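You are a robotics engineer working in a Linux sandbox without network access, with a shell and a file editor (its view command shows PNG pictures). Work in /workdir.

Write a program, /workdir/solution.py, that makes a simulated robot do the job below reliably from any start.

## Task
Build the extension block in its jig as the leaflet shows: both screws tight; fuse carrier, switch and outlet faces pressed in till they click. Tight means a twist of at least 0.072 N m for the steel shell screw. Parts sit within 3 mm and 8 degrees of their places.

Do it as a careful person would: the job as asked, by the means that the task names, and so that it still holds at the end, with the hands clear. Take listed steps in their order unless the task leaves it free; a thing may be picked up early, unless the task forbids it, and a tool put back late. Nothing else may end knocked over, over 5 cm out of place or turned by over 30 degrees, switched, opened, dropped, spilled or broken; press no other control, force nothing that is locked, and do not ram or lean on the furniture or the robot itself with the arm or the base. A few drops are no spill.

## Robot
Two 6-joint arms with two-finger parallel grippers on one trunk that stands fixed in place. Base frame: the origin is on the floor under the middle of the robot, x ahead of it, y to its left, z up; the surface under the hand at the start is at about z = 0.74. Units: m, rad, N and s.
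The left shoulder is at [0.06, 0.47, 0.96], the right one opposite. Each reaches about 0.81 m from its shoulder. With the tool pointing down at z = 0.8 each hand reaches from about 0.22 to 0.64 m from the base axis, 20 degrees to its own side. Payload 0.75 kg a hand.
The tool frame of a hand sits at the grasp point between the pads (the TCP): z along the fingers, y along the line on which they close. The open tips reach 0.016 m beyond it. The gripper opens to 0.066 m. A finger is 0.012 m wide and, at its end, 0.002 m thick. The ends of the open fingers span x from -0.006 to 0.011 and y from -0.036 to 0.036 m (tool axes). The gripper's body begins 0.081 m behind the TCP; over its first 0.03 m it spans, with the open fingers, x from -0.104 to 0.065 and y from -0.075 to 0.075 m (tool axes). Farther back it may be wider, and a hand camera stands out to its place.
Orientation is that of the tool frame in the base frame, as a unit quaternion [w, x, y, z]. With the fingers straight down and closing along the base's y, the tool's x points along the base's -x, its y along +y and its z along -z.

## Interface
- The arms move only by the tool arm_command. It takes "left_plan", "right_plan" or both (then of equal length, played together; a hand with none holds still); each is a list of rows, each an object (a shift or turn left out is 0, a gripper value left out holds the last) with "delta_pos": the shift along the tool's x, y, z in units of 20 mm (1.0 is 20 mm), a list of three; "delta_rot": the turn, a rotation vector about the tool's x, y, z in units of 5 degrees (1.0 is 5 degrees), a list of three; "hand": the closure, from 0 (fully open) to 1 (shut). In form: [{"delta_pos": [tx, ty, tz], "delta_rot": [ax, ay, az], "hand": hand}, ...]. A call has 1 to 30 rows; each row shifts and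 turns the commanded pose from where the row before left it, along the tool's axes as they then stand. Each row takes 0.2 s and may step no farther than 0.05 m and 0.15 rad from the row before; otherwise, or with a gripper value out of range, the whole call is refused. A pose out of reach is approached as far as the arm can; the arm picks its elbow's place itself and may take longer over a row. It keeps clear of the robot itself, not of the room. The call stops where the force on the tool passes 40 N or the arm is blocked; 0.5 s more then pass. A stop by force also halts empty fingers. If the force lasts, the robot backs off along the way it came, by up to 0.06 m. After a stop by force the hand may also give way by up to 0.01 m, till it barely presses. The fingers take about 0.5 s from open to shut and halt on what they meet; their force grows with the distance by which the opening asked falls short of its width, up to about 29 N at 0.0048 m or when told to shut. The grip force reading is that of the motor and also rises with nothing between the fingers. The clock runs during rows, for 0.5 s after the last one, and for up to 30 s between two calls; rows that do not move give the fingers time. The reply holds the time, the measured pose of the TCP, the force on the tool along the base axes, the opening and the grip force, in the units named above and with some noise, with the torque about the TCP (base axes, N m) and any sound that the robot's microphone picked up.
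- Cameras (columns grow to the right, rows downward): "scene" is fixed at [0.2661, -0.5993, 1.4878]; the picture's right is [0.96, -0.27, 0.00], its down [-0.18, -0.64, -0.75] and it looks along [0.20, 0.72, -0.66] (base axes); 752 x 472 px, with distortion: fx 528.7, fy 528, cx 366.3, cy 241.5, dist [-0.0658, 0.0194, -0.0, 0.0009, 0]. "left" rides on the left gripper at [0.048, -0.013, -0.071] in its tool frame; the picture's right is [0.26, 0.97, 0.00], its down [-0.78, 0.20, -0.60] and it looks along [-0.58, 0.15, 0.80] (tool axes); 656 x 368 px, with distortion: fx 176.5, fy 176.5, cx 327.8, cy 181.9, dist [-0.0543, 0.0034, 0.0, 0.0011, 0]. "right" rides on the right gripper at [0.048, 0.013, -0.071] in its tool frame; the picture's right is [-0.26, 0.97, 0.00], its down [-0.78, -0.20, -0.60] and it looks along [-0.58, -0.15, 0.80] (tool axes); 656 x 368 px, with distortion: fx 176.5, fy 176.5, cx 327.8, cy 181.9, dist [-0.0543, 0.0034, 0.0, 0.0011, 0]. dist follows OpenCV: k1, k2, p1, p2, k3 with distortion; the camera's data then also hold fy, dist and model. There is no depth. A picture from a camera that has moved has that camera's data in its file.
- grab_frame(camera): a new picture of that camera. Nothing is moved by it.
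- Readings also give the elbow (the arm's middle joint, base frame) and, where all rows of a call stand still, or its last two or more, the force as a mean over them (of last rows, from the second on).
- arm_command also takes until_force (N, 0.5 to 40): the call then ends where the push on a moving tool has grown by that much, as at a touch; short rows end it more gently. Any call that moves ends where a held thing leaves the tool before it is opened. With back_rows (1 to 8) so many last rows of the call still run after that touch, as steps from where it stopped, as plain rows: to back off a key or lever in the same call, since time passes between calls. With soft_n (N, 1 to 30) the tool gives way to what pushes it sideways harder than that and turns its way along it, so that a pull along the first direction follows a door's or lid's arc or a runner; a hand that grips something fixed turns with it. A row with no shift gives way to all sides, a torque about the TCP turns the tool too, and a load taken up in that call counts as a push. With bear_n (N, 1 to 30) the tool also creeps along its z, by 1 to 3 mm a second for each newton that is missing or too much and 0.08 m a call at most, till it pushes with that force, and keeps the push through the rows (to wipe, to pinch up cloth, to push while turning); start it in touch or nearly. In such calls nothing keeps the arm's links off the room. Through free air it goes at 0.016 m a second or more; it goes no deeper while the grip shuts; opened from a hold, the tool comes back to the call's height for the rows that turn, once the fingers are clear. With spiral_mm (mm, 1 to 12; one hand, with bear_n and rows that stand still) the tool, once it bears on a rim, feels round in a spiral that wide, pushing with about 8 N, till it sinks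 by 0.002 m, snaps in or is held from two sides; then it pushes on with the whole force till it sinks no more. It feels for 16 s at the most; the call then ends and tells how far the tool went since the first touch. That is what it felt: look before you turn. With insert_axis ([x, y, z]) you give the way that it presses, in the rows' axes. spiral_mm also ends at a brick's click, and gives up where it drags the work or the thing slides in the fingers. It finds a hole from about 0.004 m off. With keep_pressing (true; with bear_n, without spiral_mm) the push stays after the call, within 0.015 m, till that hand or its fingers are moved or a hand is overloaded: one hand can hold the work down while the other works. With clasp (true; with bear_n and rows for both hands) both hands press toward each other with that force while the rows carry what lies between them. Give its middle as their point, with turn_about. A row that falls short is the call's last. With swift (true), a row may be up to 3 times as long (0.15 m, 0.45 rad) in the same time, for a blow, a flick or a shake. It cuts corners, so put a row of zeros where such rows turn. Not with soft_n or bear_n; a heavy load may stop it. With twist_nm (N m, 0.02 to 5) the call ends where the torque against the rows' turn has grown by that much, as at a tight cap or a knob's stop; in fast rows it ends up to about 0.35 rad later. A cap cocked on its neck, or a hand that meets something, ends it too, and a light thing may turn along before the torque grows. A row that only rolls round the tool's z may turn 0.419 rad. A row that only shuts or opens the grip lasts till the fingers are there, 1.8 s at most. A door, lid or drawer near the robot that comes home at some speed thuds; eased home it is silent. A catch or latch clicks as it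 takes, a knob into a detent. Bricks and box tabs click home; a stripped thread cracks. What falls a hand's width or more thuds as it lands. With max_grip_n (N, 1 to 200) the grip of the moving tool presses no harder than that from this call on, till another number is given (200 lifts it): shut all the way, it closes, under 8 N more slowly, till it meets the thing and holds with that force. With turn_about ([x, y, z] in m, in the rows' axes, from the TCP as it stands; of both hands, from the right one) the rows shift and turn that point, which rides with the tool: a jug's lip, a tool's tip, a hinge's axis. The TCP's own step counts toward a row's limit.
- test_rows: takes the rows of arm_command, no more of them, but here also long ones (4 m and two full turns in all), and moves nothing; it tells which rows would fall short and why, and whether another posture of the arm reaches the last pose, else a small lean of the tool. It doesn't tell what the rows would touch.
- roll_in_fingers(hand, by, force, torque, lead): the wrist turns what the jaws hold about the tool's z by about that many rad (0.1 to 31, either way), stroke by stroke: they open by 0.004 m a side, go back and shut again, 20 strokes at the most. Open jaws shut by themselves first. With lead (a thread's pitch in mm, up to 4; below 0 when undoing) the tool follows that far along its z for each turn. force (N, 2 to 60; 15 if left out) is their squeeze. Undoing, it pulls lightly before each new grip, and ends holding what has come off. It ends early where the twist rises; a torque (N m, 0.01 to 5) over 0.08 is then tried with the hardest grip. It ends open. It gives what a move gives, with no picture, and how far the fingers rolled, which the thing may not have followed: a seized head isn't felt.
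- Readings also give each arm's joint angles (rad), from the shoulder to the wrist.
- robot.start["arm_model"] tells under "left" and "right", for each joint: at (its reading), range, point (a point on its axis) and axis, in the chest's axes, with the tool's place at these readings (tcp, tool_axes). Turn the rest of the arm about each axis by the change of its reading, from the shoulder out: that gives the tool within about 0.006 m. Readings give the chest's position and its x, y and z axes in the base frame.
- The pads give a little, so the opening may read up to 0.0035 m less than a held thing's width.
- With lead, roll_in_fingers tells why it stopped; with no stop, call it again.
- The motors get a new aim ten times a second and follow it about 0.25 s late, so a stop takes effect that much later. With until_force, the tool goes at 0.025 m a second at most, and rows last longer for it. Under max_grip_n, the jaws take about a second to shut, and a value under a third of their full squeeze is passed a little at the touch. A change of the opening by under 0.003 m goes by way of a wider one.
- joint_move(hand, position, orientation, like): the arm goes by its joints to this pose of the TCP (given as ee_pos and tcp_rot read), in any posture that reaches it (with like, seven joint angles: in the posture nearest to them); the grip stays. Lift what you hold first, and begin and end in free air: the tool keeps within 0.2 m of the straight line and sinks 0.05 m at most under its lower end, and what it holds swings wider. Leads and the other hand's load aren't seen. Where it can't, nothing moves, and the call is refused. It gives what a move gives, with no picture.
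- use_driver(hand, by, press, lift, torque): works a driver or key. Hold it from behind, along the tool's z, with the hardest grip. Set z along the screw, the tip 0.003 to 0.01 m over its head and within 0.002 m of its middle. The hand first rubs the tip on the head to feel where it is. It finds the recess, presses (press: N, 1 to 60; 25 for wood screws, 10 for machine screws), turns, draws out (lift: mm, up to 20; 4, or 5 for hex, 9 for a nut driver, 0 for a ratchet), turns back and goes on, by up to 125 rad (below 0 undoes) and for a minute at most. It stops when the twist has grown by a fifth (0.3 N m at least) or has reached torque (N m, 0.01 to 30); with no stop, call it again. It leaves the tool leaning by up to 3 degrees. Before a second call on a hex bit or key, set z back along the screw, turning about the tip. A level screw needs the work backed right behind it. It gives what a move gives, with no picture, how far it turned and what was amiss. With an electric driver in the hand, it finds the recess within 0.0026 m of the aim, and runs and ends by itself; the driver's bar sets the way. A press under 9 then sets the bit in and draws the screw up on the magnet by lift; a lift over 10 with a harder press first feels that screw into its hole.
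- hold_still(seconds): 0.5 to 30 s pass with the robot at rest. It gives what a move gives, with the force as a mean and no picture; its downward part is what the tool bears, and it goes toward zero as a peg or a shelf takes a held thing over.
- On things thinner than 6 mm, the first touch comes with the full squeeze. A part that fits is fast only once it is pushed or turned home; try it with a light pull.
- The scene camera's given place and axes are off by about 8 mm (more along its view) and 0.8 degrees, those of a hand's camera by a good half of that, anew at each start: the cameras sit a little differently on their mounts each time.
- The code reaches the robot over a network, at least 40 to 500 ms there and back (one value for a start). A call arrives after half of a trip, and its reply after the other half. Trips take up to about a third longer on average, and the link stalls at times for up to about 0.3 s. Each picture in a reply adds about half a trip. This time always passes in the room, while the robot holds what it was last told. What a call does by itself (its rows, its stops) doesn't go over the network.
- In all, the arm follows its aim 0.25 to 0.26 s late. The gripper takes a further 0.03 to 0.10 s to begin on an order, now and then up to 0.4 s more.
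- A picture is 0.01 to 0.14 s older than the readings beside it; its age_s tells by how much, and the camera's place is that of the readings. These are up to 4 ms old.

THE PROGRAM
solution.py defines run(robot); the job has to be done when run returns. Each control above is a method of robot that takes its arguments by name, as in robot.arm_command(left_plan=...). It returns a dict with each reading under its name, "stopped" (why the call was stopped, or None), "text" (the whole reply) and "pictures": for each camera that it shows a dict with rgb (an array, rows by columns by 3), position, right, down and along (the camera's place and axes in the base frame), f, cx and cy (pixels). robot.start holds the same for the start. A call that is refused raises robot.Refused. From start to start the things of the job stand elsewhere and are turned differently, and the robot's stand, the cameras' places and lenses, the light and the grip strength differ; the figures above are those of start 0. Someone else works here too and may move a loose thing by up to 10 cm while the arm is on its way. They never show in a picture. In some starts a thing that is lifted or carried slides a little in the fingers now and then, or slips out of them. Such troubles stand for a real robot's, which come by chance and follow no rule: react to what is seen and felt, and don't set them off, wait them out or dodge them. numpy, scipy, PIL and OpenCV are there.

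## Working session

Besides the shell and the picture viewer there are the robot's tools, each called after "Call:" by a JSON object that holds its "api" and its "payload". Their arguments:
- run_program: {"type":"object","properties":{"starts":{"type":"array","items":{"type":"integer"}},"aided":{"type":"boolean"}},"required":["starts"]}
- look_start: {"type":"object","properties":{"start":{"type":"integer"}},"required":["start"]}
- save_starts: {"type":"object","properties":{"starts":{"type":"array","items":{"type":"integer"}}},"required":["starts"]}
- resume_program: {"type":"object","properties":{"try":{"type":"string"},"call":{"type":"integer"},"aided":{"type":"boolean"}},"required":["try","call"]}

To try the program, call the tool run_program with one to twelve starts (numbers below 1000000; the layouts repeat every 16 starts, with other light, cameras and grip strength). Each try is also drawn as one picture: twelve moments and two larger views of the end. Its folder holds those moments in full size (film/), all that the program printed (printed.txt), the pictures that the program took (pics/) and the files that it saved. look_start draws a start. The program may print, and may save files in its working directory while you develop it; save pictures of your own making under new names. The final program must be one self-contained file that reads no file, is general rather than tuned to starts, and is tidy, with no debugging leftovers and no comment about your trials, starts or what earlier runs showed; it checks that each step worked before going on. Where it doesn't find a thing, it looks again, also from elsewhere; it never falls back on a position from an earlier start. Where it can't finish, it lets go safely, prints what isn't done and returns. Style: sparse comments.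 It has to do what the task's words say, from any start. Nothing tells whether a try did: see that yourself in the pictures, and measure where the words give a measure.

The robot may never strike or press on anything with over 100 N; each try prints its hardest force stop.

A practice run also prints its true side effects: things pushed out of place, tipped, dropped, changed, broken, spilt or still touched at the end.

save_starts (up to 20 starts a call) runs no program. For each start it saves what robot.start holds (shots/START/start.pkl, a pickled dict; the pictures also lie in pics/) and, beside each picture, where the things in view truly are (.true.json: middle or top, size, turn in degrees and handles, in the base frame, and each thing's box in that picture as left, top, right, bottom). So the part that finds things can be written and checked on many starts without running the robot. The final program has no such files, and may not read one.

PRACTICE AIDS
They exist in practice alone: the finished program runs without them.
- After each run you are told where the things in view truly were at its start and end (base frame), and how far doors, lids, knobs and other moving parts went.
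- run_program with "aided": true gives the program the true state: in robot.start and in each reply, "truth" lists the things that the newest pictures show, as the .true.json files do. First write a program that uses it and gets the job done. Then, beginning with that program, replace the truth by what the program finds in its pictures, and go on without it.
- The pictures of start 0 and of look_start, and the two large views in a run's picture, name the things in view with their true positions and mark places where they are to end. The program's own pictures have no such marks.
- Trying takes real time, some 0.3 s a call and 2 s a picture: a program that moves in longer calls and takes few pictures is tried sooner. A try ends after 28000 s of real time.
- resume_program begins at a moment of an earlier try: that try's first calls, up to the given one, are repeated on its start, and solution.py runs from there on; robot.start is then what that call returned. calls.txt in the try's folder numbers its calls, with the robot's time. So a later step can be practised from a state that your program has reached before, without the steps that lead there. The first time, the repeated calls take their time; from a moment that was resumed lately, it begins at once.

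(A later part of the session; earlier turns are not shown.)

```bash
cd /workdir; ls; ls src dev; wc -l src/*.py dev/exp5.py solution.py; ls runs | tail -20
```

```text
dev
pics
runs
shots
solution.py
src
src_old_010
start0
v
dev:
C25.pkl
S7_0.pkl
S7_11.pkl
S7_2.pkl
S7_3.pkl
S7_7.pkl
S7_9.pkl
S8_0.pkl
S8_11.pkl
S8_2.pkl
S8_3.pkl
S8_9.pkl
V1.pkl
V_005_start13.pkl
V_005_start14.pkl
V_005_start2.pkl
V_006_start9.pkl
__pycache__
a1.py
a2.py
a3.py
a4.py
a5.py
a6.py
a7.py
a8.py
a9.py
aid.py
ba.py
build.py
c1.py
cam.py
d1.py
d2.py
data
dbg.py
dry.py
exp1.py
exp2.py
exp3.py
exp4.py
exp5.py
f1.py
f2.py
f3.py
f4.py
fitlib.py
g1.py
g2.py
g3.py
h1.py
h2.py
h3.py
h4.py
h5.py
h6.py
k1.py
k2.py
k3.py
k4.py
k5.py
k6.py
k7.py
kin.py
lib.py
m1.py
m2.py
m3.py
m4.py
m5.py
m6.py
mkdata.py
models.py
mont.py
o1.txt
o2.txt
rec.py
s1.py
show.py
t1.py
t2.py
t3.py
t4.out
t4.py

src:
00_geometry.py
10_shapes.py
15_parts.py
20_vision.py
30_room.py
40_arm.py
50_survey.py
55_finding.py
60_handling.py
70_board.py
80_assembly.py
   145 src/00_geometry.py
   147 src/10_shapes.py
    93 src/15_parts.py
   186 src/20_vision.py
    73 src/30_room.py
   221 src/40_arm.py
   192 src/50_survey.py
   314 src/55_finding.py
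   237 src/60_handling.py
    98 src/70_board.py
    68 src/80_assembly.py
    86 dev/exp5.py
  1920 solution.py
  3780 total
007_start2
007_start3
007_start7
007_start9
008_start0
008_start1
008_start10
008_start11
008_start2
008_start3
008_start5
008_start9
009_start1
009_start10
009_start3
009_start5
010_start14
010_start2
010_start4
010_start5
```

```bash
cd /workdir; cat src/00_geometry.py src/10_shapes.py src/15_parts.py
```

```text
"""Builds the extension block: finds the parts, pulls the jig within reach, assembles, pushes the jig back."""
import copy
import functools
import itertools
import re
from types import SimpleNamespace as Record

import cv2
import numpy as np
from scipy.spatial import ConvexHull
from scipy.spatial.transform import Rotation

MM = 1e-3
DEG = np.pi / 180
X, Y, Z = np.eye(3)
RANDOM = np.random.default_rng(0)


# ---------------------------------------------------------------- geometry

def rot(vector):
    return cv2.Rodrigues(np.array(vector, float))[0]


def rotvec(R):
    return cv2.Rodrigues(np.ascontiguousarray(R[:3, :3]))[0].ravel()


def pose(R=None, p=(0, 0, 0)):
    T = np.eye(4)
    T[:3, 3] = p
    if R is not None:
        T[:3, :3] = R
    return T


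def at(x=0, y=0, z=0, yaw=0):
    return pose(rot(Z * yaw), np.array([x, y, z]) * MM)


def inv(T):
    return pose(T[:3, :3].T, -T[:3, :3].T @ T[:3, 3])


def apply(T, points):
    return np.asarray(points) @ T[:3, :3].T + T[:3, 3]


def shifted(T, shift):
    return pose(T[:3, :3], T[:3, 3] + shift)


def nudged(T, step, pivot=None):
    """T shifted by step[:3] and turned by step[3:] about the pivot, all in the outer frame's axes."""
    R = rot(step[3:])
    pivot = T[:3, 3] if pivot is None else pivot
    return pose(R @ T[:3, :3], pivot + R @ (T[:3, 3] - pivot) + step[:3])


def gap(A, B):
    """The step that takes A to B."""
    return np.r_[B[:3, 3] - A[:3, 3], rotvec(B[:3, :3] @ A[:3, :3].T)]


def norm(v):
    return np.sqrt(np.einsum('...k,...k', v, v))


def unit(v):
    return v / (norm(v)[..., None] + 1e-12)


def wrap(angle):
    return (angle + np.pi) % (2 * np.pi) - np.pi


def yaw_of(T):
    return np.arctan2(T[1, 0], T[0, 0])


def level(angle):
    return np.array([np.cos(angle), np.sin(angle), 0])


def downward(yaw, pitch=0, lean=0):
    """Tool axes with the camera's side toward yaw; a positive pitch lowers the camera's side."""
    return rot(Z * yaw) @ np.diag([1., -1, -1]) @ rot(X * lean) @ rot(-Y * pitch)


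# ---------------------------------------------------------------- arm kinematics

SHOULDER = {'left': np.array([.06, .47, .96]), 'right': np.array([.06, -.47, .96])}
UPPER_ARM, FOREARM, HAND = np.array([.06, 0, .3]), .3, .19975
LOWEST = np.array([-2.9, -1.7, .5, -2.9, .3, -2.95])
HIGHEST = np.array([2.9, 1.18, 2.9, 2.9, 2.12, 2.95])


def chain(side, q):
    """Tool pose, elbow, wrist and joint axes."""
    waist = rot(Z * q[0])
    elbow = SHOULDER[side] + waist @ rot(Y * q[1]) @ UPPER_ARM
    forearm = waist @ rot(Y * (q[1] + q[2])) @ rot(Z * q[3])
    wrist = elbow + FOREARM * forearm[:, 2]
    R = forearm @ rot(Y * q[4]) @ rot(Z * q[5])
    axes = np.array([Z, waist[:, 1], waist[:, 1], forearm[:, 2], forearm[:, 1], R[:, 2]])
    return pose(R, wrist + HAND * R[:, 2]), elbow, wrist, axes


def forward(side, q):
    return chain(side, q)[0]


def jacobian(side, q, point):
    _, elbow, wrist, axes = chain(side, q)
    origins = np.array([SHOULDER[side], SHOULDER[side], elbow, wrist, wrist, wrist])
    return np.c_[np.cross(axes, point - origins), axes].T


def inverse(side, T):
    """Joint angles for a tool pose or an array of them; beyond reach the elbow comes out straight."""
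    w = T[..., :3, 3] - HAND * T[..., :3, 2] - SHOULDER[side]
    length, crank = norm(UPPER_ARM), np.arctan2(UPPER_ARM[0], UPPER_ARM[2])
    bend = np.arccos(np.clip((norm(w) ** 2 - length ** 2 - FOREARM ** 2) / (2 * length * FOREARM), -1, 1))
    waist = np.arctan2(w[..., 1], w[..., 0])
    lift = (np.arctan2(norm(w[..., :2]), w[..., 2]) - crank
            - np.arctan2(FOREARM * np.sin(bend), length + FOREARM * np.cos(bend)))
    c, s, C, S = np.cos(waist), np.sin(waist), np.cos(lift + bend + crank), np.sin(lift + bend + crank)
    M = np.stack([c * C, s * C, -S, -s, c, 0 * c, c * S, s * S, C], -1).reshape(*w.shape, 3) @ T[..., :3, :3]
    return np.stack([waist, lift, bend + crank, np.arctan2(M[..., 1, 2], M[..., 0, 2]),
                     np.arccos(np.clip(M[..., 2, 2], -1, 1)), np.arctan2(M[..., 2, 1], -M[..., 2, 0])], -1)


def allowed(q):
    return ((q > LOWEST) & (q < HIGHEST)).all(-1)


def awkwardness(side, T):
    """The cost of working at each tool pose: near the ends of the joints' ranges or with the hand aslant."""
    q = inverse(side, T)
    bend, wrist, roll, slant = q[..., 2], q[..., 4], np.abs(q[..., 5]), 1 + T[..., 2, 2]
    excess = [3 * (.85 - bend), 4 * (bend - 2.1), 4 * (.65 - wrist), 2 * (roll - 2.5)]
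    possible = allowed(q) & (bend > .62) & (wrist > .4) & (roll < 2.8) & (slant < .5)
    return np.where(possible, np.maximum(excess, 0).sum(0) + 4 * slant, np.inf)


# ---------------------------------------------------------------- shapes (mm)

def box(x, y, width, depth, bottom, top):
    return np.array(list(itertools.product((x - width / 2, x + width / 2), (y - depth / 2, y + depth / 2),
                                           (bottom, top))), float)


def slab(width, depth, radius, bottom, top):
    arc = np.linspace(0, np.pi / 2, 4)
    return np.array([[i * (width / 2 - radius + radius * np.cos(a)), j * (depth / 2 - radius + radius * np.sin(a)), z]
                     for i in (-1, 1) for j in (-1, 1) for a in arc for z in (bottom, top)])


def lathe(*profile, x=0, sides=12):
    angles = np.arange(sides) * 2 * np.pi / sides
    return np.array([[x + r * np.cos(a), r * np.sin(a), z] for a in angles for r, z in profile])


def walls(x, width, depth, thick, bottom, top):
    return ([box(x + s * (width + thick) / 2, 0, thick, depth + 2 * thick, bottom, top) for s in (-1, 1)]
            + [box(x, s * (depth + thick) / 2, width, thick, bottom, top) for s in (-1, 1)])


def outline(x, y, width, depth, z):
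    corners = box(x, y, width, depth, z, z)[[0, 2, 6, 4]]
    return [(corners[k - 1], corners[k]) for k in range(4)]


def fill(x, y, z, step):
    """Points over the surface of a box given by its three ranges."""
    axes = [np.linspace(a, b, 1 + int(np.ceil((b - a) / step))) for a, b in (x, y, z)]
    points = np.array(list(itertools.product(*axes)))
    return points[((points == points.min(0)) | (points == points.max(0))).any(1)]


class Shape:
    """The first convex solid less the cuts, plus the other solids; marks are lines drawn on it."""

    def __init__(self, solids, cuts=(), marks=(), step=1.5, channel='colour', polar=False):
        self.solids, self.cuts, self.channel, self.polar = solids, len(cuts), channel, polar
        self.corners = np.vstack(solids) * MM
        planes, self.first, lines = [], [], []
        for k, points in enumerate([solids[0], *cuts, *solids[1:]]):
            hull = ConvexHull(points * MM)
            eq = hull.equations
            self.first.append(len(planes))
            planes += list(eq[np.unique(np.round(eq, 6) + 0., axis=0, return_index=True)[1]])
            for i, neighbours in enumerate(hull.neighbors):
                for corner, j in enumerate(neighbours):
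                    if j > i and eq[i, :3] @ eq[j, :3] < .9999:
                        lines.append((*hull.points[np.delete(hull.simplices[i], corner)], k))
        lines += [(a * MM, b * MM, -1) for a, b in marks]
        self.planes = np.array(planes)
        self.owner = np.repeat(np.arange(len(self.first)), np.diff(self.first + [len(planes)]))
        samples = []
        for a, b, k in lines:
            n = int(np.clip(norm(b - a) / (step * MM), 1, 100))
            samples += [np.r_[a + (b - a) * (i + .5) / n, (b - a) / n, k] for i in range(n)]
        samples = np.array(samples)
        self.points, self.spans, self.is_mark = samples[:, :3], samples[:, 3:6], samples[:, 6] < 0

    def holds(self, points):
        within = np.maximum.reduceat(points @ self.planes[:, :3].T + self.planes[:, 3], self.first, axis=1) < 0
        return within[:, 0] & ~within[:, 1:self.cuts + 1].any(1) | within[:, self.cuts + 1:].any(1)

    def cast(self, origin, rays):
        """Distance (9 where nothing is hit), surface normal and solid along each ray."""
        slope = (rays @ self.planes[:, :3].T).astype(np.float32)
        slope[slope == 0] = 1e-12
        t = -(self.planes[:, :3] @ origin + self.planes[:, 3]).astype(np.float32) / slope
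        enter = np.maximum.reduceat(np.where(slope < 0, t, -9), self.first, axis=1)
        leave = np.minimum.reduceat(np.where(slope > 0, t, 9), self.first, axis=1)
        n, row = self.cuts + 1, np.arange(len(rays))
        through = np.zeros(len(rays), int)
        for _ in range(min(self.cuts, 3)):
            exits = np.where((enter[:, 1:n] < enter[:, :1] + 2e-6) & (leave[:, 1:n] > enter[:, :1]), leave[:, 1:n], -9)
            cut = exits.argmax(1)
            inside = exits[row, cut] > 0
            enter[inside, 0], through[inside] = exits[row, cut][inside], cut[inside] + 1
        enter[(enter > leave - 2e-6) | (enter < 0)] = 9
        enter[:, 1:n] = 9
        solid = enter.argmin(1)
        depth = enter[row, solid]
        solid = np.where(solid == 0, through, solid)
        face = np.where(self.owner == solid[:, None], np.abs(t - depth[:, None]), 99).argmin(1)
        normal = self.planes[face, :3] * np.where((solid > 0) & (solid < n), -1, 1)[:, None]
        return depth, normal, np.where(depth < 9, solid, -1)

    def edges(self, T, view):
        """The edge samples that the view shows; each one's side vector points to the farther surface."""
        i = np.flatnonzero(view.sees(apply(T, self.points)))
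        origin = apply(inv(T), view.T[:3, 3])
        distance = norm(self.points[i] - origin)
        ray = unit(self.points[i] - origin)
        side = np.cross(ray, unit(self.spans[i]))
        across, side = norm(side), unit(side)
        a, b = (self.cast(origin, ray + s * side * 4e-5 / distance[:, None]) for s in (1, -1))
        swap = a[0] < b[0]
        jump = np.abs(a[0] - b[0]) > 8e-4
        keep = ((np.abs(np.minimum(a[0], b[0]) - distance) < 6e-4) & (across > .15)
                & (jump | ((a[1] * b[1]).sum(1) < .8) | self.is_mark[i]))
        outer = np.maximum(a[0], b[0]) > 8
        far_up = (np.where(swap, b[1][:, 2], a[1][:, 2]) > .9) & ~outer
        near_up = np.where(swap, a[1][:, 2], b[1][:, 2]) > .9
        shade = np.where(near_up & (~far_up | jump), -1, np.where(far_up & ~near_up & ~jump, 1, 0))
        return Record(points=self.points[i][keep], spans=self.spans[i][keep], outer=outer[keep], shade=shade[keep],
                      side=(side * np.where(swap, -1, 1)[:, None])[keep], mark=self.is_mark[i][keep])


# The jig's frame: origin under the middle of the lower shell, x toward the cord, y away from the robot.
FLOOR, RIM, LID = 2.6, 16, 30
SCREW_X, FACE_X, FUSE_X, SWITCH_X, SLEEVE_X, STRIP_X, STRIP_Y = (-100, 79), (-71, -37, -3), 28, 56, 97, -37, 9.5
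MAT, BOARD = (0, -45, 526, 240), (0, -45, 536, 250)
BOARD_THICKNESS = 12
BENCH_FRONT = -.28
STOPS = [box(s * 115.5, 0, 10, 28, 0, 6) for s in (-1, 1)] + [box(0, s * 33.5, 100, 10, 0, 6) for s in (-1, 1)]
FIXTURES = ([box(187, -33, 30, 26, 0, 6), box(172, -100, 56, 22, 0, 12), box(237, -107, 30, 30, 0, 58)]
            + [box(-205 + x, y, 10, 16, 0, 6) for x in (-40, 40) for y in (0, 40)])
LOWER_SOLIDS = ([slab(220, 56, 6, 0, RIM)]
                + [wall for x in SCREW_X for wall in walls(x, 4.8, 4.8, 2.6, FLOOR, 26.6)]
                + walls(FUSE_X, 12.5, 28.5, 2.7, FLOOR, 9.7) + walls(SWITCH_X, 20.5, 26.5, 2.7, FLOOR, 9.7)
                + walls(SLEEVE_X, 14.5, 18.6, 2.6, FLOOR, 7.1)
                + [box(STRIP_X + x, a * STRIP_Y + b * 2.5, 4.7, 2.4, FLOOR, 9.2) for x in (-44, -16, 16, 44)
                   for a in (-1, 1) for b in (-1, 1)]
                + [box(STRIP_X + b * 49.7, a * STRIP_Y, 2.4, 6, FLOOR, 9.2) for a in (-1, 1) for b in (-1, 1)]
                + [box(a * 94, b * 23.3, 8, 2.4, FLOOR, 20) for a in (-1, 1) for b in (-1, 1)])
LOWER_CUTS = [slab(214, 50, 3, FLOOR, RIM), box(108.5, 0, 3, 13, 12, RIM)]
UPPER_CUTS = ([slab(214, 50, 3, 0, 11.4), box(FUSE_X, 0, 13.4, 29.4, 11, 14), box(SWITCH_X, 0, 21.4, 27.6, 11, 14)]
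              + [box(x, 0, 26, 34, 11, 14) for x in FACE_X] + [lathe((2.5, 11), (2.5, 14), x=x) for x in SCREW_X])
LOWER = Shape(LOWER_SOLIDS, LOWER_CUTS, step=2.5, polar=True)
CLOSED = Shape([slab(220, 56, 6, 0, RIM + 13.8)], [cut + RIM * Z for cut in UPPER_CUTS], step=2)
MAT_SHAPE = Shape([box(*MAT, -.01, 0)], step=5, channel='green', polar=True)

# A finger in the tool's axes, from its pad's plane outward; the lines are its outline as the hand's camera sees it.
FINGER = [np.array([[-1.3, 0, 16], [8, 0, 16], [8.3, 2.4, 16], [-1.3, 2.4, 16], [-29, 7.7, -60], [24, 7.7, -60],
                    [19, 25, -35], [-19, 25, -35], [24, 26, -60], [-29, 26, -60]]),
          np.array([[x, y, z] for y in (7, 26) for x, z in ((18, -38), (27, -46), (28, -56), (22, -85),
                                                            (-24, -85), (-24, -45))])]
PAD_X = 3.4
FINGER_LINES = [((-3.7, .7, 9.4), (-24, 6.4, -46.7), 14, 1), ((1.5, 0, 16), (5.2, 0, 16), 3, -1),
                ((9.4, 4.9, 10.5), (17, 21.7, -27.7), 12, -1)]


def on_finger(points, sign, width):
    return np.asarray(points, float) * [1, sign, 1] + [0, sign * width / MM / 2, 0]


def along_x(points, z):
    return points[:, [2, 1, 0]] + [0, 0, z]


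def ring(y, radius, z):
    points = lathe((radius, z), sides=10) + [0, y, 0]
    return list(zip(points, np.roll(points, 1, 0)))


class Kind:
    """A sort of part. Its frame has the origin under its middle and the jig's axes when it is in place.

    holds: (point, closing axis, width); the first is the one to assemble with.
    bites: how far the fingertips may reach past that point.
    depth: how far the part sinks into its seat; catch: how much of that is left when it meets its snap or thread.
    foot: half the length and width of its underside; lean: its tilt about x and y while it seeks its seat.
    patch: a box on the part and its colours, which tell its top from its bottom.
    """

    def __init__(self, name, colours, shape, seats, holds, bites, depth, foot, lean, catch=0, twins=2, patch=None,
                 holes=()):
        self.name, self.colours, self.shape, self.seats, self.patch = name, colours, shape, seats, patch
        self.depth, self.catch = depth * MM, catch * MM
        self.foot, self.lean = np.r_[foot, 0] * MM, np.r_[lean, 0] * DEG
        self.low, self.high = shape.corners.min(0), shape.corners.max(0)
        self.middle, self.size = (self.low + self.high) / 2, norm(self.high - self.low)
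        self.skin = fill(*zip(self.low, self.high), .012)
        inner = RANDOM.uniform(self.low, self.high, (600, 3))
        self.inner = inner[shape.holds(inner)][:70] - self.middle
        margin = .003 + .02 * self.size
        self.outer = fill(*zip(self.low - margin, self.high + margin), margin + .1 * self.size) - self.middle
        self.outer = np.vstack([self.outer] + [np.array(hole) * MM - self.middle for hole in holes])
        self.twins = [at(yaw=2 * np.pi * k / twins) for k in range(twins)]
        self.grips = []
        for (point, axis, width), angle, flip, bite, twin in itertools.product(
                holds, np.arange(-180, 180, 7.5) * DEG, (0, np.pi), bites, self.twins[:max(1, twins // 2)]):
            R = rot(axis * angle) @ downward(flip + np.pi / 2 * axis[0])
            self.grips.append(Record(T=twin @ pose(R, (point + R @ [-PAD_X, 0, bite - 16]) * MM), width=width * MM,
                                     cost=.12 * (bites[0] - bite), seating=axis is holds[0][1] and R[2, 2] < -.6))


STRIP = Kind('contact strip', ['brass'],
             Shape([box(0, 0, 96, 2.1, 0, 12.6)] + [box(x, 0, 8, 4, 11.6, 18.6) for x in (-34, 0, 34)]),
             [at(STRIP_X, y, FLOOR) for y in (STRIP_Y, -STRIP_Y)], [((0, 0, 14), Y, 4)], (6, 3, 0),
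             depth=6.6, foot=(46, 0), lean=(0, 1.5))
SWITCH = Kind('switch', ['black', 'red'], Shape([box(0, 0, 19.6, 25.6, .2, 27.6), box(0, 0, 14.8, 20.3, 27.6, 31.5)]),
              [at(SWITCH_X, 0, FLOOR)], [((0, 0, 19), Y, 26), ((0, 0, 19), X, 20)], (8, 5, 2, -1),
              depth=7, foot=(10, 13), lean=(3, 3), catch=4.4, patch=(box(0, 0, 16, 22, 28, 33), ['red']))
FUSE = Kind('fuse carrier', ['blue'], Shape([box(0, 0, 11.7, 27.6, .2, 29.8)], marks=outline(0, 0, 2.4, 16.5, 29.8)),
            [at(FUSE_X, 0, FLOOR)], [((0, 0, 20), Y, 28), ((0, 0, 20), X, 12)], (9, 5, 2, -1),
            depth=7, foot=(6, 14), lean=(2.5, 4), catch=4.4,
            patch=(box(0, 0, 14, 19, 11, 13), ['brass', 'wood', 'bench', 'grey', 'white', 'black']))
SLEEVE = Kind('cord sleeve', ['grey'],
              Shape([box(0, 0, 13.8, 17.5, .2, 19.6), along_x(lathe((6.7, 7), (4.1, 24.1)), 11.7)]),
              [at(SLEEVE_X, 0, FLOOR)], [((0, 0, 13), Y, 18), ((8.5, 0, 11.7), X, 31)], (6, 3, 0, -2),
              depth=4.4, foot=(7, 9), lean=(3, 3), twins=1)
UPPER = Kind('upper shell', ['white'], Shape([slab(220, 56, 6, 0, 13.8)], UPPER_CUTS, step=2),
             [at(0, 0, RIM)], [((x, 0, 8), Y, 56) for x in (3, -22, 28)], (5, 2),
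             depth=4.5, foot=(0, 25), lean=(1.5, 0), twins=1,
             holes=[(x + a, b, 12) for x in FACE_X + (SWITCH_X,) for a in (-5, 0, 5) for b in (-8, -3, 3, 8)])
SCREW = Kind('screw', ['steel'], Shape([lathe((4.5, 16.2), (4.5, 19.4)), lathe((2.1, 0), (2.1, 16.2))], step=1),
             [at(x, 0, LID - 16) for x in SCREW_X], [((0, 0, 18), Y, 9)], (4, 2),
             depth=16, foot=(0, 2), lean=(4, 0), catch=8, twins=12)
FACE = Kind('outlet face', ['pink'], Shape([slab(31, 38.8, 3, 6.8, 11.8), box(0, 0, 25, 33, 0, 6.8)],
                                           marks=ring(9.5, 2.4, 11.8) + ring(-9.5, 2.4, 11.8)),
            [at(x, 0, LID - 7) for x in FACE_X], [((0, 0, 9.5), Y, 39), ((0, 0, 9.5), X, 31)], (4, 1.5),
            depth=7, foot=(12.5, 16.5), lean=(2.5, 2.5), catch=4)
KINDS = STRIP, SWITCH, FUSE, SLEEVE, UPPER, SCREW, FACE


class Part:
    """T is its pose; grip is the pose of the tool that holds it, in the part's frame."""

    def __init__(self, kind, T):
        self.kind, self.seat, self.grip = kind, None, None
        self.place(T)

    def place(self, T):
        self.T = T
        if self.kind is SCREW and abs(T[2, 2]) < .9:
            self.T = T @ at(yaw=np.arctan2(T[2, 1], T[2, 0]))

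    @property
    def centre(self):
        return apply(self.T, self.kind.middle)

    def block(self):
        return around(self.T, self.kind.shape.corners / MM, 'part')

    def solids(self):
        return [apply(self.T, solid * MM) for solid in self.kind.shape.solids]
```

```bash
cd /workdir; cat src/20_vision.py src/30_room.py src/40_arm.py
```

```text
# ---------------------------------------------------------------- pictures

class View:
    """One picture with the camera's pose T; range is how far (level, mm) each pixel sees, 0 on the fingers."""

    def __init__(self, picture, T):
        self.rgb, self.T = picture['rgb'], T
        self.K = np.array([[picture['f'], 0, picture['cx']], [0, picture['fy'], picture['cy']], [0, 0, 1]])
        self.dist = np.array(picture['dist'], float)
        self.range = np.full(self.rgb.shape[:2], 9999, np.int16)
        self.cache = {}

    def project(self, points):
        c = (np.asarray(points) - self.T[:3, 3]) @ self.T[:3, :3]
        depth = np.maximum(c[..., 2], .3 * norm(c))
        x, y = c[..., 0] / depth, c[..., 1] / depth
        r = x * x + y * y
        k1, k2, p1, p2, k3 = self.dist
        g = 1 + r * (k1 + r * (k2 + r * k3))
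        return np.stack([self.K[0, 0] * (x * g + 2 * p1 * x * y + p2 * (r + 2 * x * x)) + self.K[0, 2],
                         self.K[1, 1] * (y * g + p1 * (r + 2 * y * y) + 2 * p2 * x * y) + self.K[1, 2]], -1)

    def rays(self, pixels):
        flat = cv2.undistortPointsIter(np.array(pixels, float).reshape(-1, 1, 2), self.K, self.dist, None, None,
                                       (3, 20, 1e-7)).reshape(-1, 2)
        return unit(np.c_[flat, np.ones(len(flat))] @ self.T[:3, :3].T)

    def sees(self, points, uv=None):
        offset = np.asarray(points) - self.T[:3, 3]
        uv = self.project(points) if uv is None else uv
        (u, v), (rows, columns) = np.moveaxis(uv, -1, 0), self.range.shape
        inside = (u > 3) & (u < columns - 4) & (v > 3) & (v < rows - 4) & (offset @ self.T[:3, 2] > .33 * norm(offset))
        reach = self.range[((v + .5) * inside).astype(int), ((u + .5) * inside).astype(int)]
        return inside & (np.hypot(offset[..., 0], offset[..., 1]) < reach * MM)

    def channel(self, name):
        if name not in self.cache:
            self.cache[name] = CHANNELS[name](self).astype(np.float32)
        return self.cache[name]

    def gradient(self, name, blur):
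        if (name, blur) not in self.cache:
            image = cv2.GaussianBlur(self.channel(name), (0, 0), blur)
            self.cache[name, blur] = [np.atleast_3d(g) * blur for g in np.gradient(image, axis=(1, 0))]
        return self.cache[name, blur]


def greenness(view):
    rgb = cv2.GaussianBlur(view.rgb.astype(np.float32), (0, 0), .8)
    return np.clip((rgb[..., 1] - rgb[..., 0]) / (rgb[..., 1] + rgb[..., 0] + 20), -.1, .12) * 2


CHANNELS = {
    'colour': lambda view: np.sqrt(view.rgb / np.float32(255) + .02),
    'log': lambda view: np.log(view.rgb.mean(2) + 60),
    'green': greenness,
}


def sample(image, uv, how=cv2.INTER_CUBIC):
    uv = uv.astype(np.float32)
    return cv2.remap(image, uv[..., 0], uv[..., 1], how, borderMode=cv2.BORDER_REPLICATE)


def edge_peaks(image, uv, normal, span, polarity):
    """Offsets and strengths of the edges met along each normal; a known polarity damps the others."""
    steps = np.arange(-span - 1, span + 1.01, .5)
    line = uv[:, None] + steps[None, :, None] * normal[:, None]
    along = normal[:, None, ::-1] * [1, -1]
    profile = np.atleast_3d(sum(sample(image, line + k * along) for k in (-1, 0, 1)) / 3)
    change = profile[:, 2:] - profile[:, :-2]
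    g = np.sqrt((change ** 2).mean(2)) * np.where(change.mean(2) * polarity[:, None] < 0, .15, 1)
    before, middle, after = g[:, :-2], g[:, 1:-1], g[:, 2:]
    peak = (middle >= before) & (middle > after)
    return steps[2:-2] + peak * .25 * (after - before) / np.maximum(2 * middle - after - before, 1e-6), middle * peak


def edge_terms(view, shape, T, edges, span, pivot):
    """For each edge sample: how the pose moves it in the picture, the peaks near it, and its weight."""
    points = apply(T, edges.points)
    uv = view.project(points)
    slope = np.stack([view.project(points + 1e-5 * axis) - uv for axis in (X, Y, Z)], 1) * 1e5
    along = np.einsum('nk,nkj->nj', edges.spans @ T[:3, :3].T, slope)
    normal = unit(along[:, ::-1] * [1, -1])
    push = np.einsum('nkj,nj->nk', slope, normal)
    sign = np.where((push * (edges.side @ T[:3, :3].T)).sum(1) < 0, -1, 1)[:, None]
    offsets, strengths = edge_peaks(view.channel(shape.channel), uv, normal * sign, span, edges.shade * shape.polar)
    return np.c_[push, np.cross(points - pivot, push)] * sign, offsets, strengths, np.minimum(norm(along) / 3, 1)


def pull_to_edges(terms, span, prior, moved):
    """The step that best takes the samples to their peaks, its certainty, and each sample's support."""
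    J, offsets, strengths, length = (np.concatenate(part) for part in zip(*terms))
    appeal = strengths ** 2.5 / (strengths ** 2 + .03 ** 2)
    step = np.zeros(len(prior))
    for scale in np.geomspace(span * .7, max(.4, span * .25), 6):
        pull = appeal * np.exp(-.5 * ((offsets - (J @ step)[:, None]) / scale) ** 2)
        total = pull.sum(1)
        support = length * total / (total + .08)
        weighted = J * (support / (3 * scale ** 2))[:, None]
        info = weighted.T @ J
        step = np.linalg.solve(info + prior, weighted.T @ ((pull * offsets).sum(1) / (total + 1e-9)) - prior @ moved)
    return step, Record(info=info, score=support.sum() / length.sum(), count=length.sum())


def certainty(spread, axes=np.eye(3)):
    """spread: a pose's doubt in mm and degrees along the axes."""
    frame = np.kron(np.eye(2), axes)
    return frame @ np.diag(1 / (np.array(spread) * np.repeat([MM, DEG], 3)) ** 2) @ frame.T


def fit(shapes, T, views, spread, spans=(5, 3, 2, 1.5), axes=np.eye(3), pivot=(0, 0, 0)):
    """Moves shapes that share a pose onto the pictures' edges; they turn about the pivot, a point of theirs."""
    start, result = T @ pose(p=pivot), Record(T=T, score=0, info=np.zeros((6, 6)), count=0)
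    for k, span in enumerate(spans):
        if k % 3 == 0:
            seen = [(view, shape, edges) for view in views for shape in shapes for edges in [shape.edges(T, view)]
                    if len(edges.points) > 5]
        if seen:
            centre = T @ pose(p=pivot)
            terms = [edge_terms(view, shape, T, edges, span, centre[:3, 3]) for view, shape, edges in seen]
            step, result = pull_to_edges(terms, span, certainty(spread, axes), gap(start, centre))
            result.T = T = nudged(T, step, centre[:3, 3])
    return result


def lattice(reach, step):
    return np.array(list(itertools.product(*[np.arange(-(r // step), r // step + 1) * step for r in reach]))) * MM


def edge_match(shape, T, views, shifts, blur=1., most=120):
    """How well the shape's edges lie on the pictures' edges, for each of the shifts."""
    total, weight = np.zeros(len(shifts)), 1e-9
    for view in views:
        edges = shape.edges(T, view)
        if len(edges.points) < 6:
            continue
        few = slice(None, None, 1 + len(edges.points) // most)
        points = apply(T, edges.points[few])
        uv = view.project(points)
        along = view.project(points + edges.spans[few] @ T[:3, :3].T) - uv
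        length = norm(along) * few.step
        normal = unit(along[:, ::-1] * [1, -1])
        aside = view.project(points + .1 * MM * unit(edges.side[few]) @ T[:3, :3].T) - uv
        nx, ny = (normal * np.sign((aside * normal).sum(1))[:, None]).T[..., None].astype(np.float32)
        moved = view.project((points + shifts[:, None]).astype(np.float32))
        gx, gy = (np.atleast_3d(sample(g, moved, cv2.INTER_LINEAR)) for g in view.gradient(shape.channel, blur))
        across, aslant = gx * nx + gy * ny, gx * ny - gy * nx
        strength = np.maximum(np.sqrt((across ** 2).mean(2)) - np.sqrt((aslant ** 2).mean(2)), 0)
        if shape.polar:
            strength *= across.mean(2) * edges.shade[few] >= 0
        total += strength / (strength + .015) @ length
        weight += length.sum()
    return total / weight


class FingerOutline:
    channel, polar = 'log', True

    def __init__(self, width):
        rows = [np.c_[np.linspace(a, b, n), np.tile(np.r_[unit(b - a) * 4, np.cross(Y, unit(b - a)) * turn], (n, 1))]
                for sign in (-1, 1) for *ends, n, turn in FINGER_LINES for a, b in [on_finger(ends, sign, width)]]
        self.rows = np.vstack(rows) * MM

    def edges(self, T, view):
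        rows = self.rows[view.sees(apply(T, self.rows[:, :3]))]
        return Record(points=rows[:, :3], spans=rows[:, 3:6], side=rows[:, 6:], shade=np.ones(len(rows)))


def find_mount(views, width):
    """Where the camera truly sits on the hand, from the fingers' outline; the views hold its given place."""
    fingers, shifts = FingerOutline(width), lattice((13, 13, 13), 1.5)
    match = edge_match(fingers, np.eye(4), views, shifts, 2.) - (norm(shifts) / .08) ** 2
    found = fit([fingers], pose(p=shifts[match.argmax()]), views, (3, 3, 3, .3, .3, .3), (6, 4, 3, 2, 2))
    return inv(found.T) @ views[0].T, found.score


def hand_mask(view, mount, width):
    fingers = Shape([on_finger(solid, sign, width) for sign in (-1, 1) for solid in FINGER], step=100)
    rows, columns = view.range.shape
    pixels = np.mgrid[1.5:rows:4, 1.5:columns:4][::-1].reshape(2, -1).T
    hit = fingers.cast(mount[:3, 3], view.rays(pixels) @ view.T[:3, :3] @ mount[:3, :3].T)[0] < 9
    soft = cv2.resize(hit.reshape(rows // 4, columns // 4).astype(np.float32), (columns, rows))
    return (cv2.GaussianBlur(soft, (0, 0), 2.5) < .1) * np.int16(9999)


# ---------------------------------------------------------------- what the arms must keep clear of

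def finger_points():
    points = []
    for back in (0, 3, 7, 12, 18, 26, 36, 48, 62, 78):
        slope = min(back, 72)
        points += list(fill((-1.3 - .36 * slope, 8.3 + .26 * slope), (.1 * slope, min(2.4 + .44 * slope, 26)),
                            (16 - back, 16 - back), 5 + back / 4))
    return np.array(points)


FINGER_POINTS = finger_points()
HAND_POINTS = np.vstack([fill((-26, 26), (-62, 62), (-100, -84), 18), fill((30, 60), (-22, 22), (-100, -76), 16),
                         fill((-104, -62), (-19, 19), (-125, -96), 14), fill((-60, 28), (-26, 26), (-150, -105), 24)])


@functools.lru_cache(200)
def hand_points(width):
    return np.vstack([on_finger(FINGER_POINTS, sign, width) for sign in (-1, 1)] + [HAND_POINTS]) * MM


def block(frame, x, y, z, radius=0, name=''):
    """A box given by its ranges in the frame (mm), grown by the radius."""
    low, high = np.array([x, y, z], float).T
    return Record(T=frame @ pose(p=(low + high) / 2 * MM), half=(high - low) / 2 * MM, radius=radius * MM, name=name)


def around(frame, points, name=''):
    return block(frame, *zip(points.min(0), points.max(0)), name=name)


def driver(frame, x, y):
    return [block(frame, (x, x), (y, y), (122, 196), 17, 'driver'), block(frame, (x, x), (y, y), (58, 120), 4, 'driver'),
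            around(frame, box(x, y, 30, 30, 0, 58), 'driver')]


TALL = ('bench', 'leaflet', 'driver')


class Obstacles:
    def __init__(self, blocks):
        self.blocks, self.nearby = blocks, {}
        self.R = np.hstack([b.T[:3, :3] for b in blocks]).astype(np.float32)
        self.origin = np.hstack([b.T[:3, 3] @ b.T[:3, :3] for b in blocks]).astype(np.float32)
        self.half = np.hstack([b.half for b in blocks]).astype(np.float32)
        self.radius = np.array([b.radius for b in blocks], np.float32)

    def near(self, point, reach):
        key = tuple((point / .04).round())
        if key not in self.nearby:
            close = self.distances(np.array([key]) * .04)[0] < reach
            self.nearby[key] = Obstacles([b for b, keep in zip(self.blocks, close) if keep or b.name in TALL])
        return self.nearby[key]

    def distances(self, points):
        """From each point to each block; below zero inside."""
        d = (np.abs(points.astype(np.float32) @ self.R - self.origin) - self.half).reshape(len(points), -1, 3)
        outside = np.maximum(d, 0)
        inside = np.minimum(np.maximum(np.maximum(d[..., 0], d[..., 1]), d[..., 2]), 0)
        return np.sqrt(np.einsum('nbk,nbk->nb', outside, outside)) + inside - self.radius

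    def arm_clearance(self, side, q, points):
        T, elbow, wrist, _ = chain(side, q)
        links = np.vstack([np.linspace(elbow, wrist, 13), np.linspace(wrist, wrist + .06 * T[:3, 2], 4)])
        return min(self.distances(apply(T, points)).min(), self.distances(links).min() - .033)

    def hide(self, eye, points):
        """Whether a block stands between the eye and each point."""
        steps = np.linspace(.12, .9, 14)[:, None, None]
        between = (points + (eye - points) * steps).reshape(-1, 3)
        return (self.distances(between).min(1) < 0).reshape(len(steps), -1).any(0)


# ---------------------------------------------------------------- one arm

class Trouble(Exception):
    """A step did not work out; the caller retries."""


class Lost(Trouble):
    """The part is not where it was thought to be."""


OPEN = .066
STIFFNESS = np.array([65, 200, 200, 40, 200, 13])
PARKED = {side: pose(downward(np.pi), [.27, sign * .47, 1.09]) for side, sign in (('left', 1), ('right', -1))}


def quaternion_pose(position, q):
    w, v = q[0], np.array(q[1:], float)
    return pose(rot(unit(v) * 2 * np.arctan2(norm(v), w)), position)


def camera_pose(picture):
    u, _, vt = np.linalg.svd(np.array([picture['right'], picture['down'], picture['along']]).T)
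    return pose(u @ vt, picture['position'])


def between(A, B, step, turn=.08):
    """Poses on the straight way from A to B, without A."""
    way = gap(A, B)
    n = int(max(1, np.ceil(norm(way[:3]) / step), np.ceil(norm(way[3:]) / turn)))
    return [nudged(A, way * k / n) for k in range(1, n + 1)]


class Arm:
    """Poses are true ones: the readings plus the joint offsets that the calibration finds."""

    def __init__(self, robot, side):
        self.robot, self.side, self.sounds = robot, side, []
        self.offset = self.usual_offset = np.zeros(6)
        self.read(robot.start)
        self.aim, self.goal = self.read_pose, self.q
        self.heading = self.slack = self.lag = np.zeros(6)
        self.opening, self.part = OPEN, None
        self.picture = robot.start['pictures'][side]
        self.given_mount = inv(self.read_pose) @ camera_pose(self.picture)
        self.mount = self.seen_mount = self.given_mount
        self.masks, self.mat_colour = {}, None

    def read(self, reply):
        self.reply = reply
        self.read_pose = quaternion_pose(reply[self.side + '_ee_pos'], reply[self.side + '_tcp_rot'])
        self.width = reply[self.side + '_gripper_width']
        self.sounds += re.findall(r'snap|pop|crack', ' '.join(re.findall(r'heard: .*', reply['text'])))

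    @property
    def q(self):
        return inverse(self.side, self.read_pose) + self.offset

    @property
    def T(self):
        return forward(self.side, self.q)

    def correct(self, offset):
        self.goal, self.offset = self.goal - self.offset + offset, offset

    def points(self):
        load = [apply(inv(self.part.grip), self.part.kind.skin)] if self.part else []
        return np.vstack([hand_points(self.opening), *load])

    def friction(self, q):
        """How far each joint's command has to lead it."""
        reach = np.hypot(*(chain(self.side, q)[2] - SHOULDER[self.side])[:2])
        band = .003 + .02 * reach
        return np.array([0, -band, .006, 0, -.006, 0]) + self.heading * [.0046, band, .007, .0035, .003, .005]

    def send(self, aims, hand=None, **options):
        """Plays commanded poses; returns why the arm stopped early, if it did."""
        steps = []
        for T in aims:
            steps += between(steps[-1] if steps else self.aim, T, .047, .145)
        for first in range(0, len(steps), 30):
            rows = []
            for T in steps[first:first + 30]:
                move, self.aim = inv(self.aim) @ T, T
                rows.append({'delta_pos': (move[:3, 3] / .02).tolist(), 'delta_rot': (rotvec(move) / (5 * DEG)).tolist()})
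                if hand is not None:
                    rows[-1]['hand'] = float(hand)
            self.read(self.robot.arm_command(**{self.side + '_plan': rows}, **options))
            if self.reply['stopped']:
                self.aim, self.goal = self.read_pose, self.q
                return self.reply['stopped']

    def play(self, path, opening=None, force=(0, 0, 0), **options):
        """Follows joint positions, leading each joint by its friction and by the force to be exerted."""
        aims = []
        for q, push in zip(path, np.broadcast_to(force, (len(path), 3))):
            self.slack = np.clip(self.slack + (q - self.goal) / 5e-4, -1, 1)
            self.heading, self.goal = np.where(np.abs(self.slack) == 1, self.slack, self.heading), q
            lead = jacobian(self.side, q, forward(self.side, q)[:3, 3])[:3].T @ push / STIFFNESS
            aims.append(forward(self.side, q - self.offset + self.friction(q) + self.lag + lead))
        if opening is not None:
            self.opening = opening
        return self.send(aims, None if opening is None else 1 - opening / OPEN, **options)

    def move(self, *poses, step=.012, fine=False, **options):
        return self.play(self.line(*poses, step=step, fine=fine), **options)

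    def stay(self, rows, **options):
        return self.play([self.goal] * rows, **options)

    def settle(self):
        """Goes on from where the arm is; the waist rests in the middle of its friction."""
        self.goal = self.q
        self.heading, self.slack = self.heading * [0, 1, 1, 1, 1, 1], self.slack * [0, 1, 1, 1, 1, 1]

    def trim(self):
        """Learns from how far the free arm has missed its goal."""
        self.lag = np.clip(self.lag + (self.goal - self.q) * [0, .8, .6, .6, .6, .6], -.02, .02)
        self.settle()

    def without_waist(self, T):
        """T swung about the fingertips into the arm's present plane, since the waist only moves in jerks."""
        tips, wrist, waist = apply(T, .022 * Z), apply(T, -HAND * Z), self.goal[0]
        for _ in range(2):
            swing = level(waist + np.pi / 2) @ (wrist - SHOULDER[self.side]) / (wrist - tips)[2]
            T = nudged(T, np.r_[0, 0, 0, level(waist) * swing], tips)
            wrist = apply(T, -HAND * Z)
        return T

    def line(self, *poses, step=.012, fine=False, start=None):
        ends = [forward(self.side, self.goal) if start is None else start]
        ends += [self.without_waist(T) if fine else T for T in poses]
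        return [inverse(self.side, T) for a, b in zip(ends, ends[1:]) for T in between(a, b, step)]

    def sweep(self, q0, q1, step=.012):
        """The straight way in joint space, without its start."""
        probes = [forward(self.side, q) for q in np.linspace(q0, q1, 5)]
        steps = np.array([gap(a, b) for a, b in zip(probes, probes[1:])])
        n = int(np.ceil(4 * max(norm(steps[:, :3]).max(), norm(steps[:, 3:]).max() * .15, 1e-6) / step))
        return np.linspace(q0, q1, n + 1)[1:]

    def raised(self, q, height):
        T = forward(self.side, q)
        T[2, 3] = max(T[2, 3], height)
        inward = unit((SHOULDER[self.side] - T[:3, 3]) * [1, 1, 0])
        for pull in np.arange(0, .2, .01):
            if inverse(self.side, shifted(T, inward * pull))[2] > .6:
                break
        return np.clip(inverse(self.side, shifted(T, inward * pull)), LOWEST, HIGHEST)

    def route(self, goal, obstacles, margin):
        """Joint positions between which the straight ways to the goal are free, or None."""
        points, start = self.points(), self.goal
        ends = [(obstacles.arm_clearance(self.side, q, points), forward(self.side, q)[:3, 3]) for q in (start, goal)]

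        def free(q):
            tip = forward(self.side, q)[:3, 3]
            need = min(margin, *(clearance - .002 + .1 * norm(tip - end) for clearance, end in ends))
            return obstacles.arm_clearance(self.side, q, points) > need

        def clear(*way):
            return all(free(q) for a, b in zip(way, way[1:]) for path in [self.sweep(a, b)]
                       for k in (2, 0, 1, 3) for q in path[k::4])

        low = max(end[2] for _, end in ends)
        for via in [[]] + [[self.raised(start, z), self.raised(goal, z)] for z in (low + .025, .88, .94, 1.02) if z > low]:
            if clear(start, *via, goal):
                return [start, *via, goal]
        trees = [[start]], [[goal]]
        for k in range(500):
            own, other = trees[k % 2], trees[1 - k % 2]
            way = own[RANDOM.integers(len(own))]
            step = (RANDOM.normal(size=6) + [0, 0, 1, 0, 0, 0]) * [.04, .04, .04, .2, .2, .4] * RANDOM.uniform(.2, 1.3)
            q = inverse(self.side, nudged(forward(self.side, way[-1]), step))
            if allowed(q) and norm(q - way[-1]) < 1.5 and clear(way[-1], q):
                own.append(way + [q])
                rest = min(other, key=lambda end: norm(end[-1] - q) - 5 * forward(self.side, end[-1])[2, 3])
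                if clear(q, rest[-1]):
                    way = (own[-1] + rest[::-1])[::1 - 2 * (k % 2)]
                    for i in range(len(way) - 2, 0, -1):
                        if clear(way[i - 1], way[i + 1]):
                            del way[i]
                    return way

    def paced(self, way, obstacles):
        """One joint position for each row; slow where there is little room."""
        points, rows = self.points(), []
        for a, b in zip(way, way[1:]):
            path = np.vstack([a, self.sweep(a, b)])
            poses = [forward(self.side, q) for q in path]
            steps = np.array([gap(P, Q) for P, Q in zip(poses, poses[1:])])
            speed = np.clip([.7 * obstacles.arm_clearance(self.side, q, points) for q in path[1:]], .012, .036)
            time = np.r_[0, np.cumsum(np.maximum(norm(steps[:, :3]), norm(steps[:, 3:]) * .27) / speed + 1e-6)]
            ticks = np.linspace(0, time[-1], int(time[-1]) + 2)[1:]
            rows += [a + (b - a) * share for share in np.interp(ticks, time, np.linspace(0, 1, len(time)))] + [b]
        return rows

    def look(self):
        self.picture = self.robot.grab_frame(camera=self.side)['pictures'][self.side]
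        return self.view()

    def view(self):
        view = View(self.picture, np.eye(4))
        view.arm, view.width = self, self.width
        view.read_q = inverse(self.side, camera_pose(self.picture) @ inv(self.given_mount))
        self.locate(view)
        key = round(self.width / MM)
        if key not in self.masks:
            self.masks[key] = hand_mask(view, self.seen_mount, key * MM)
        view.range = self.masks[key]
        return view

    def locate(self, view):
        view.tool = forward(self.side, view.read_q + self.offset)
        view.T = view.tool @ self.mount

    def find_camera(self, pictures):
        self.seen_mount, score = find_mount([View(p, self.given_mount) for p in pictures], self.width)
        self.mount, self.masks = self.seen_mount, {}
        return score
```

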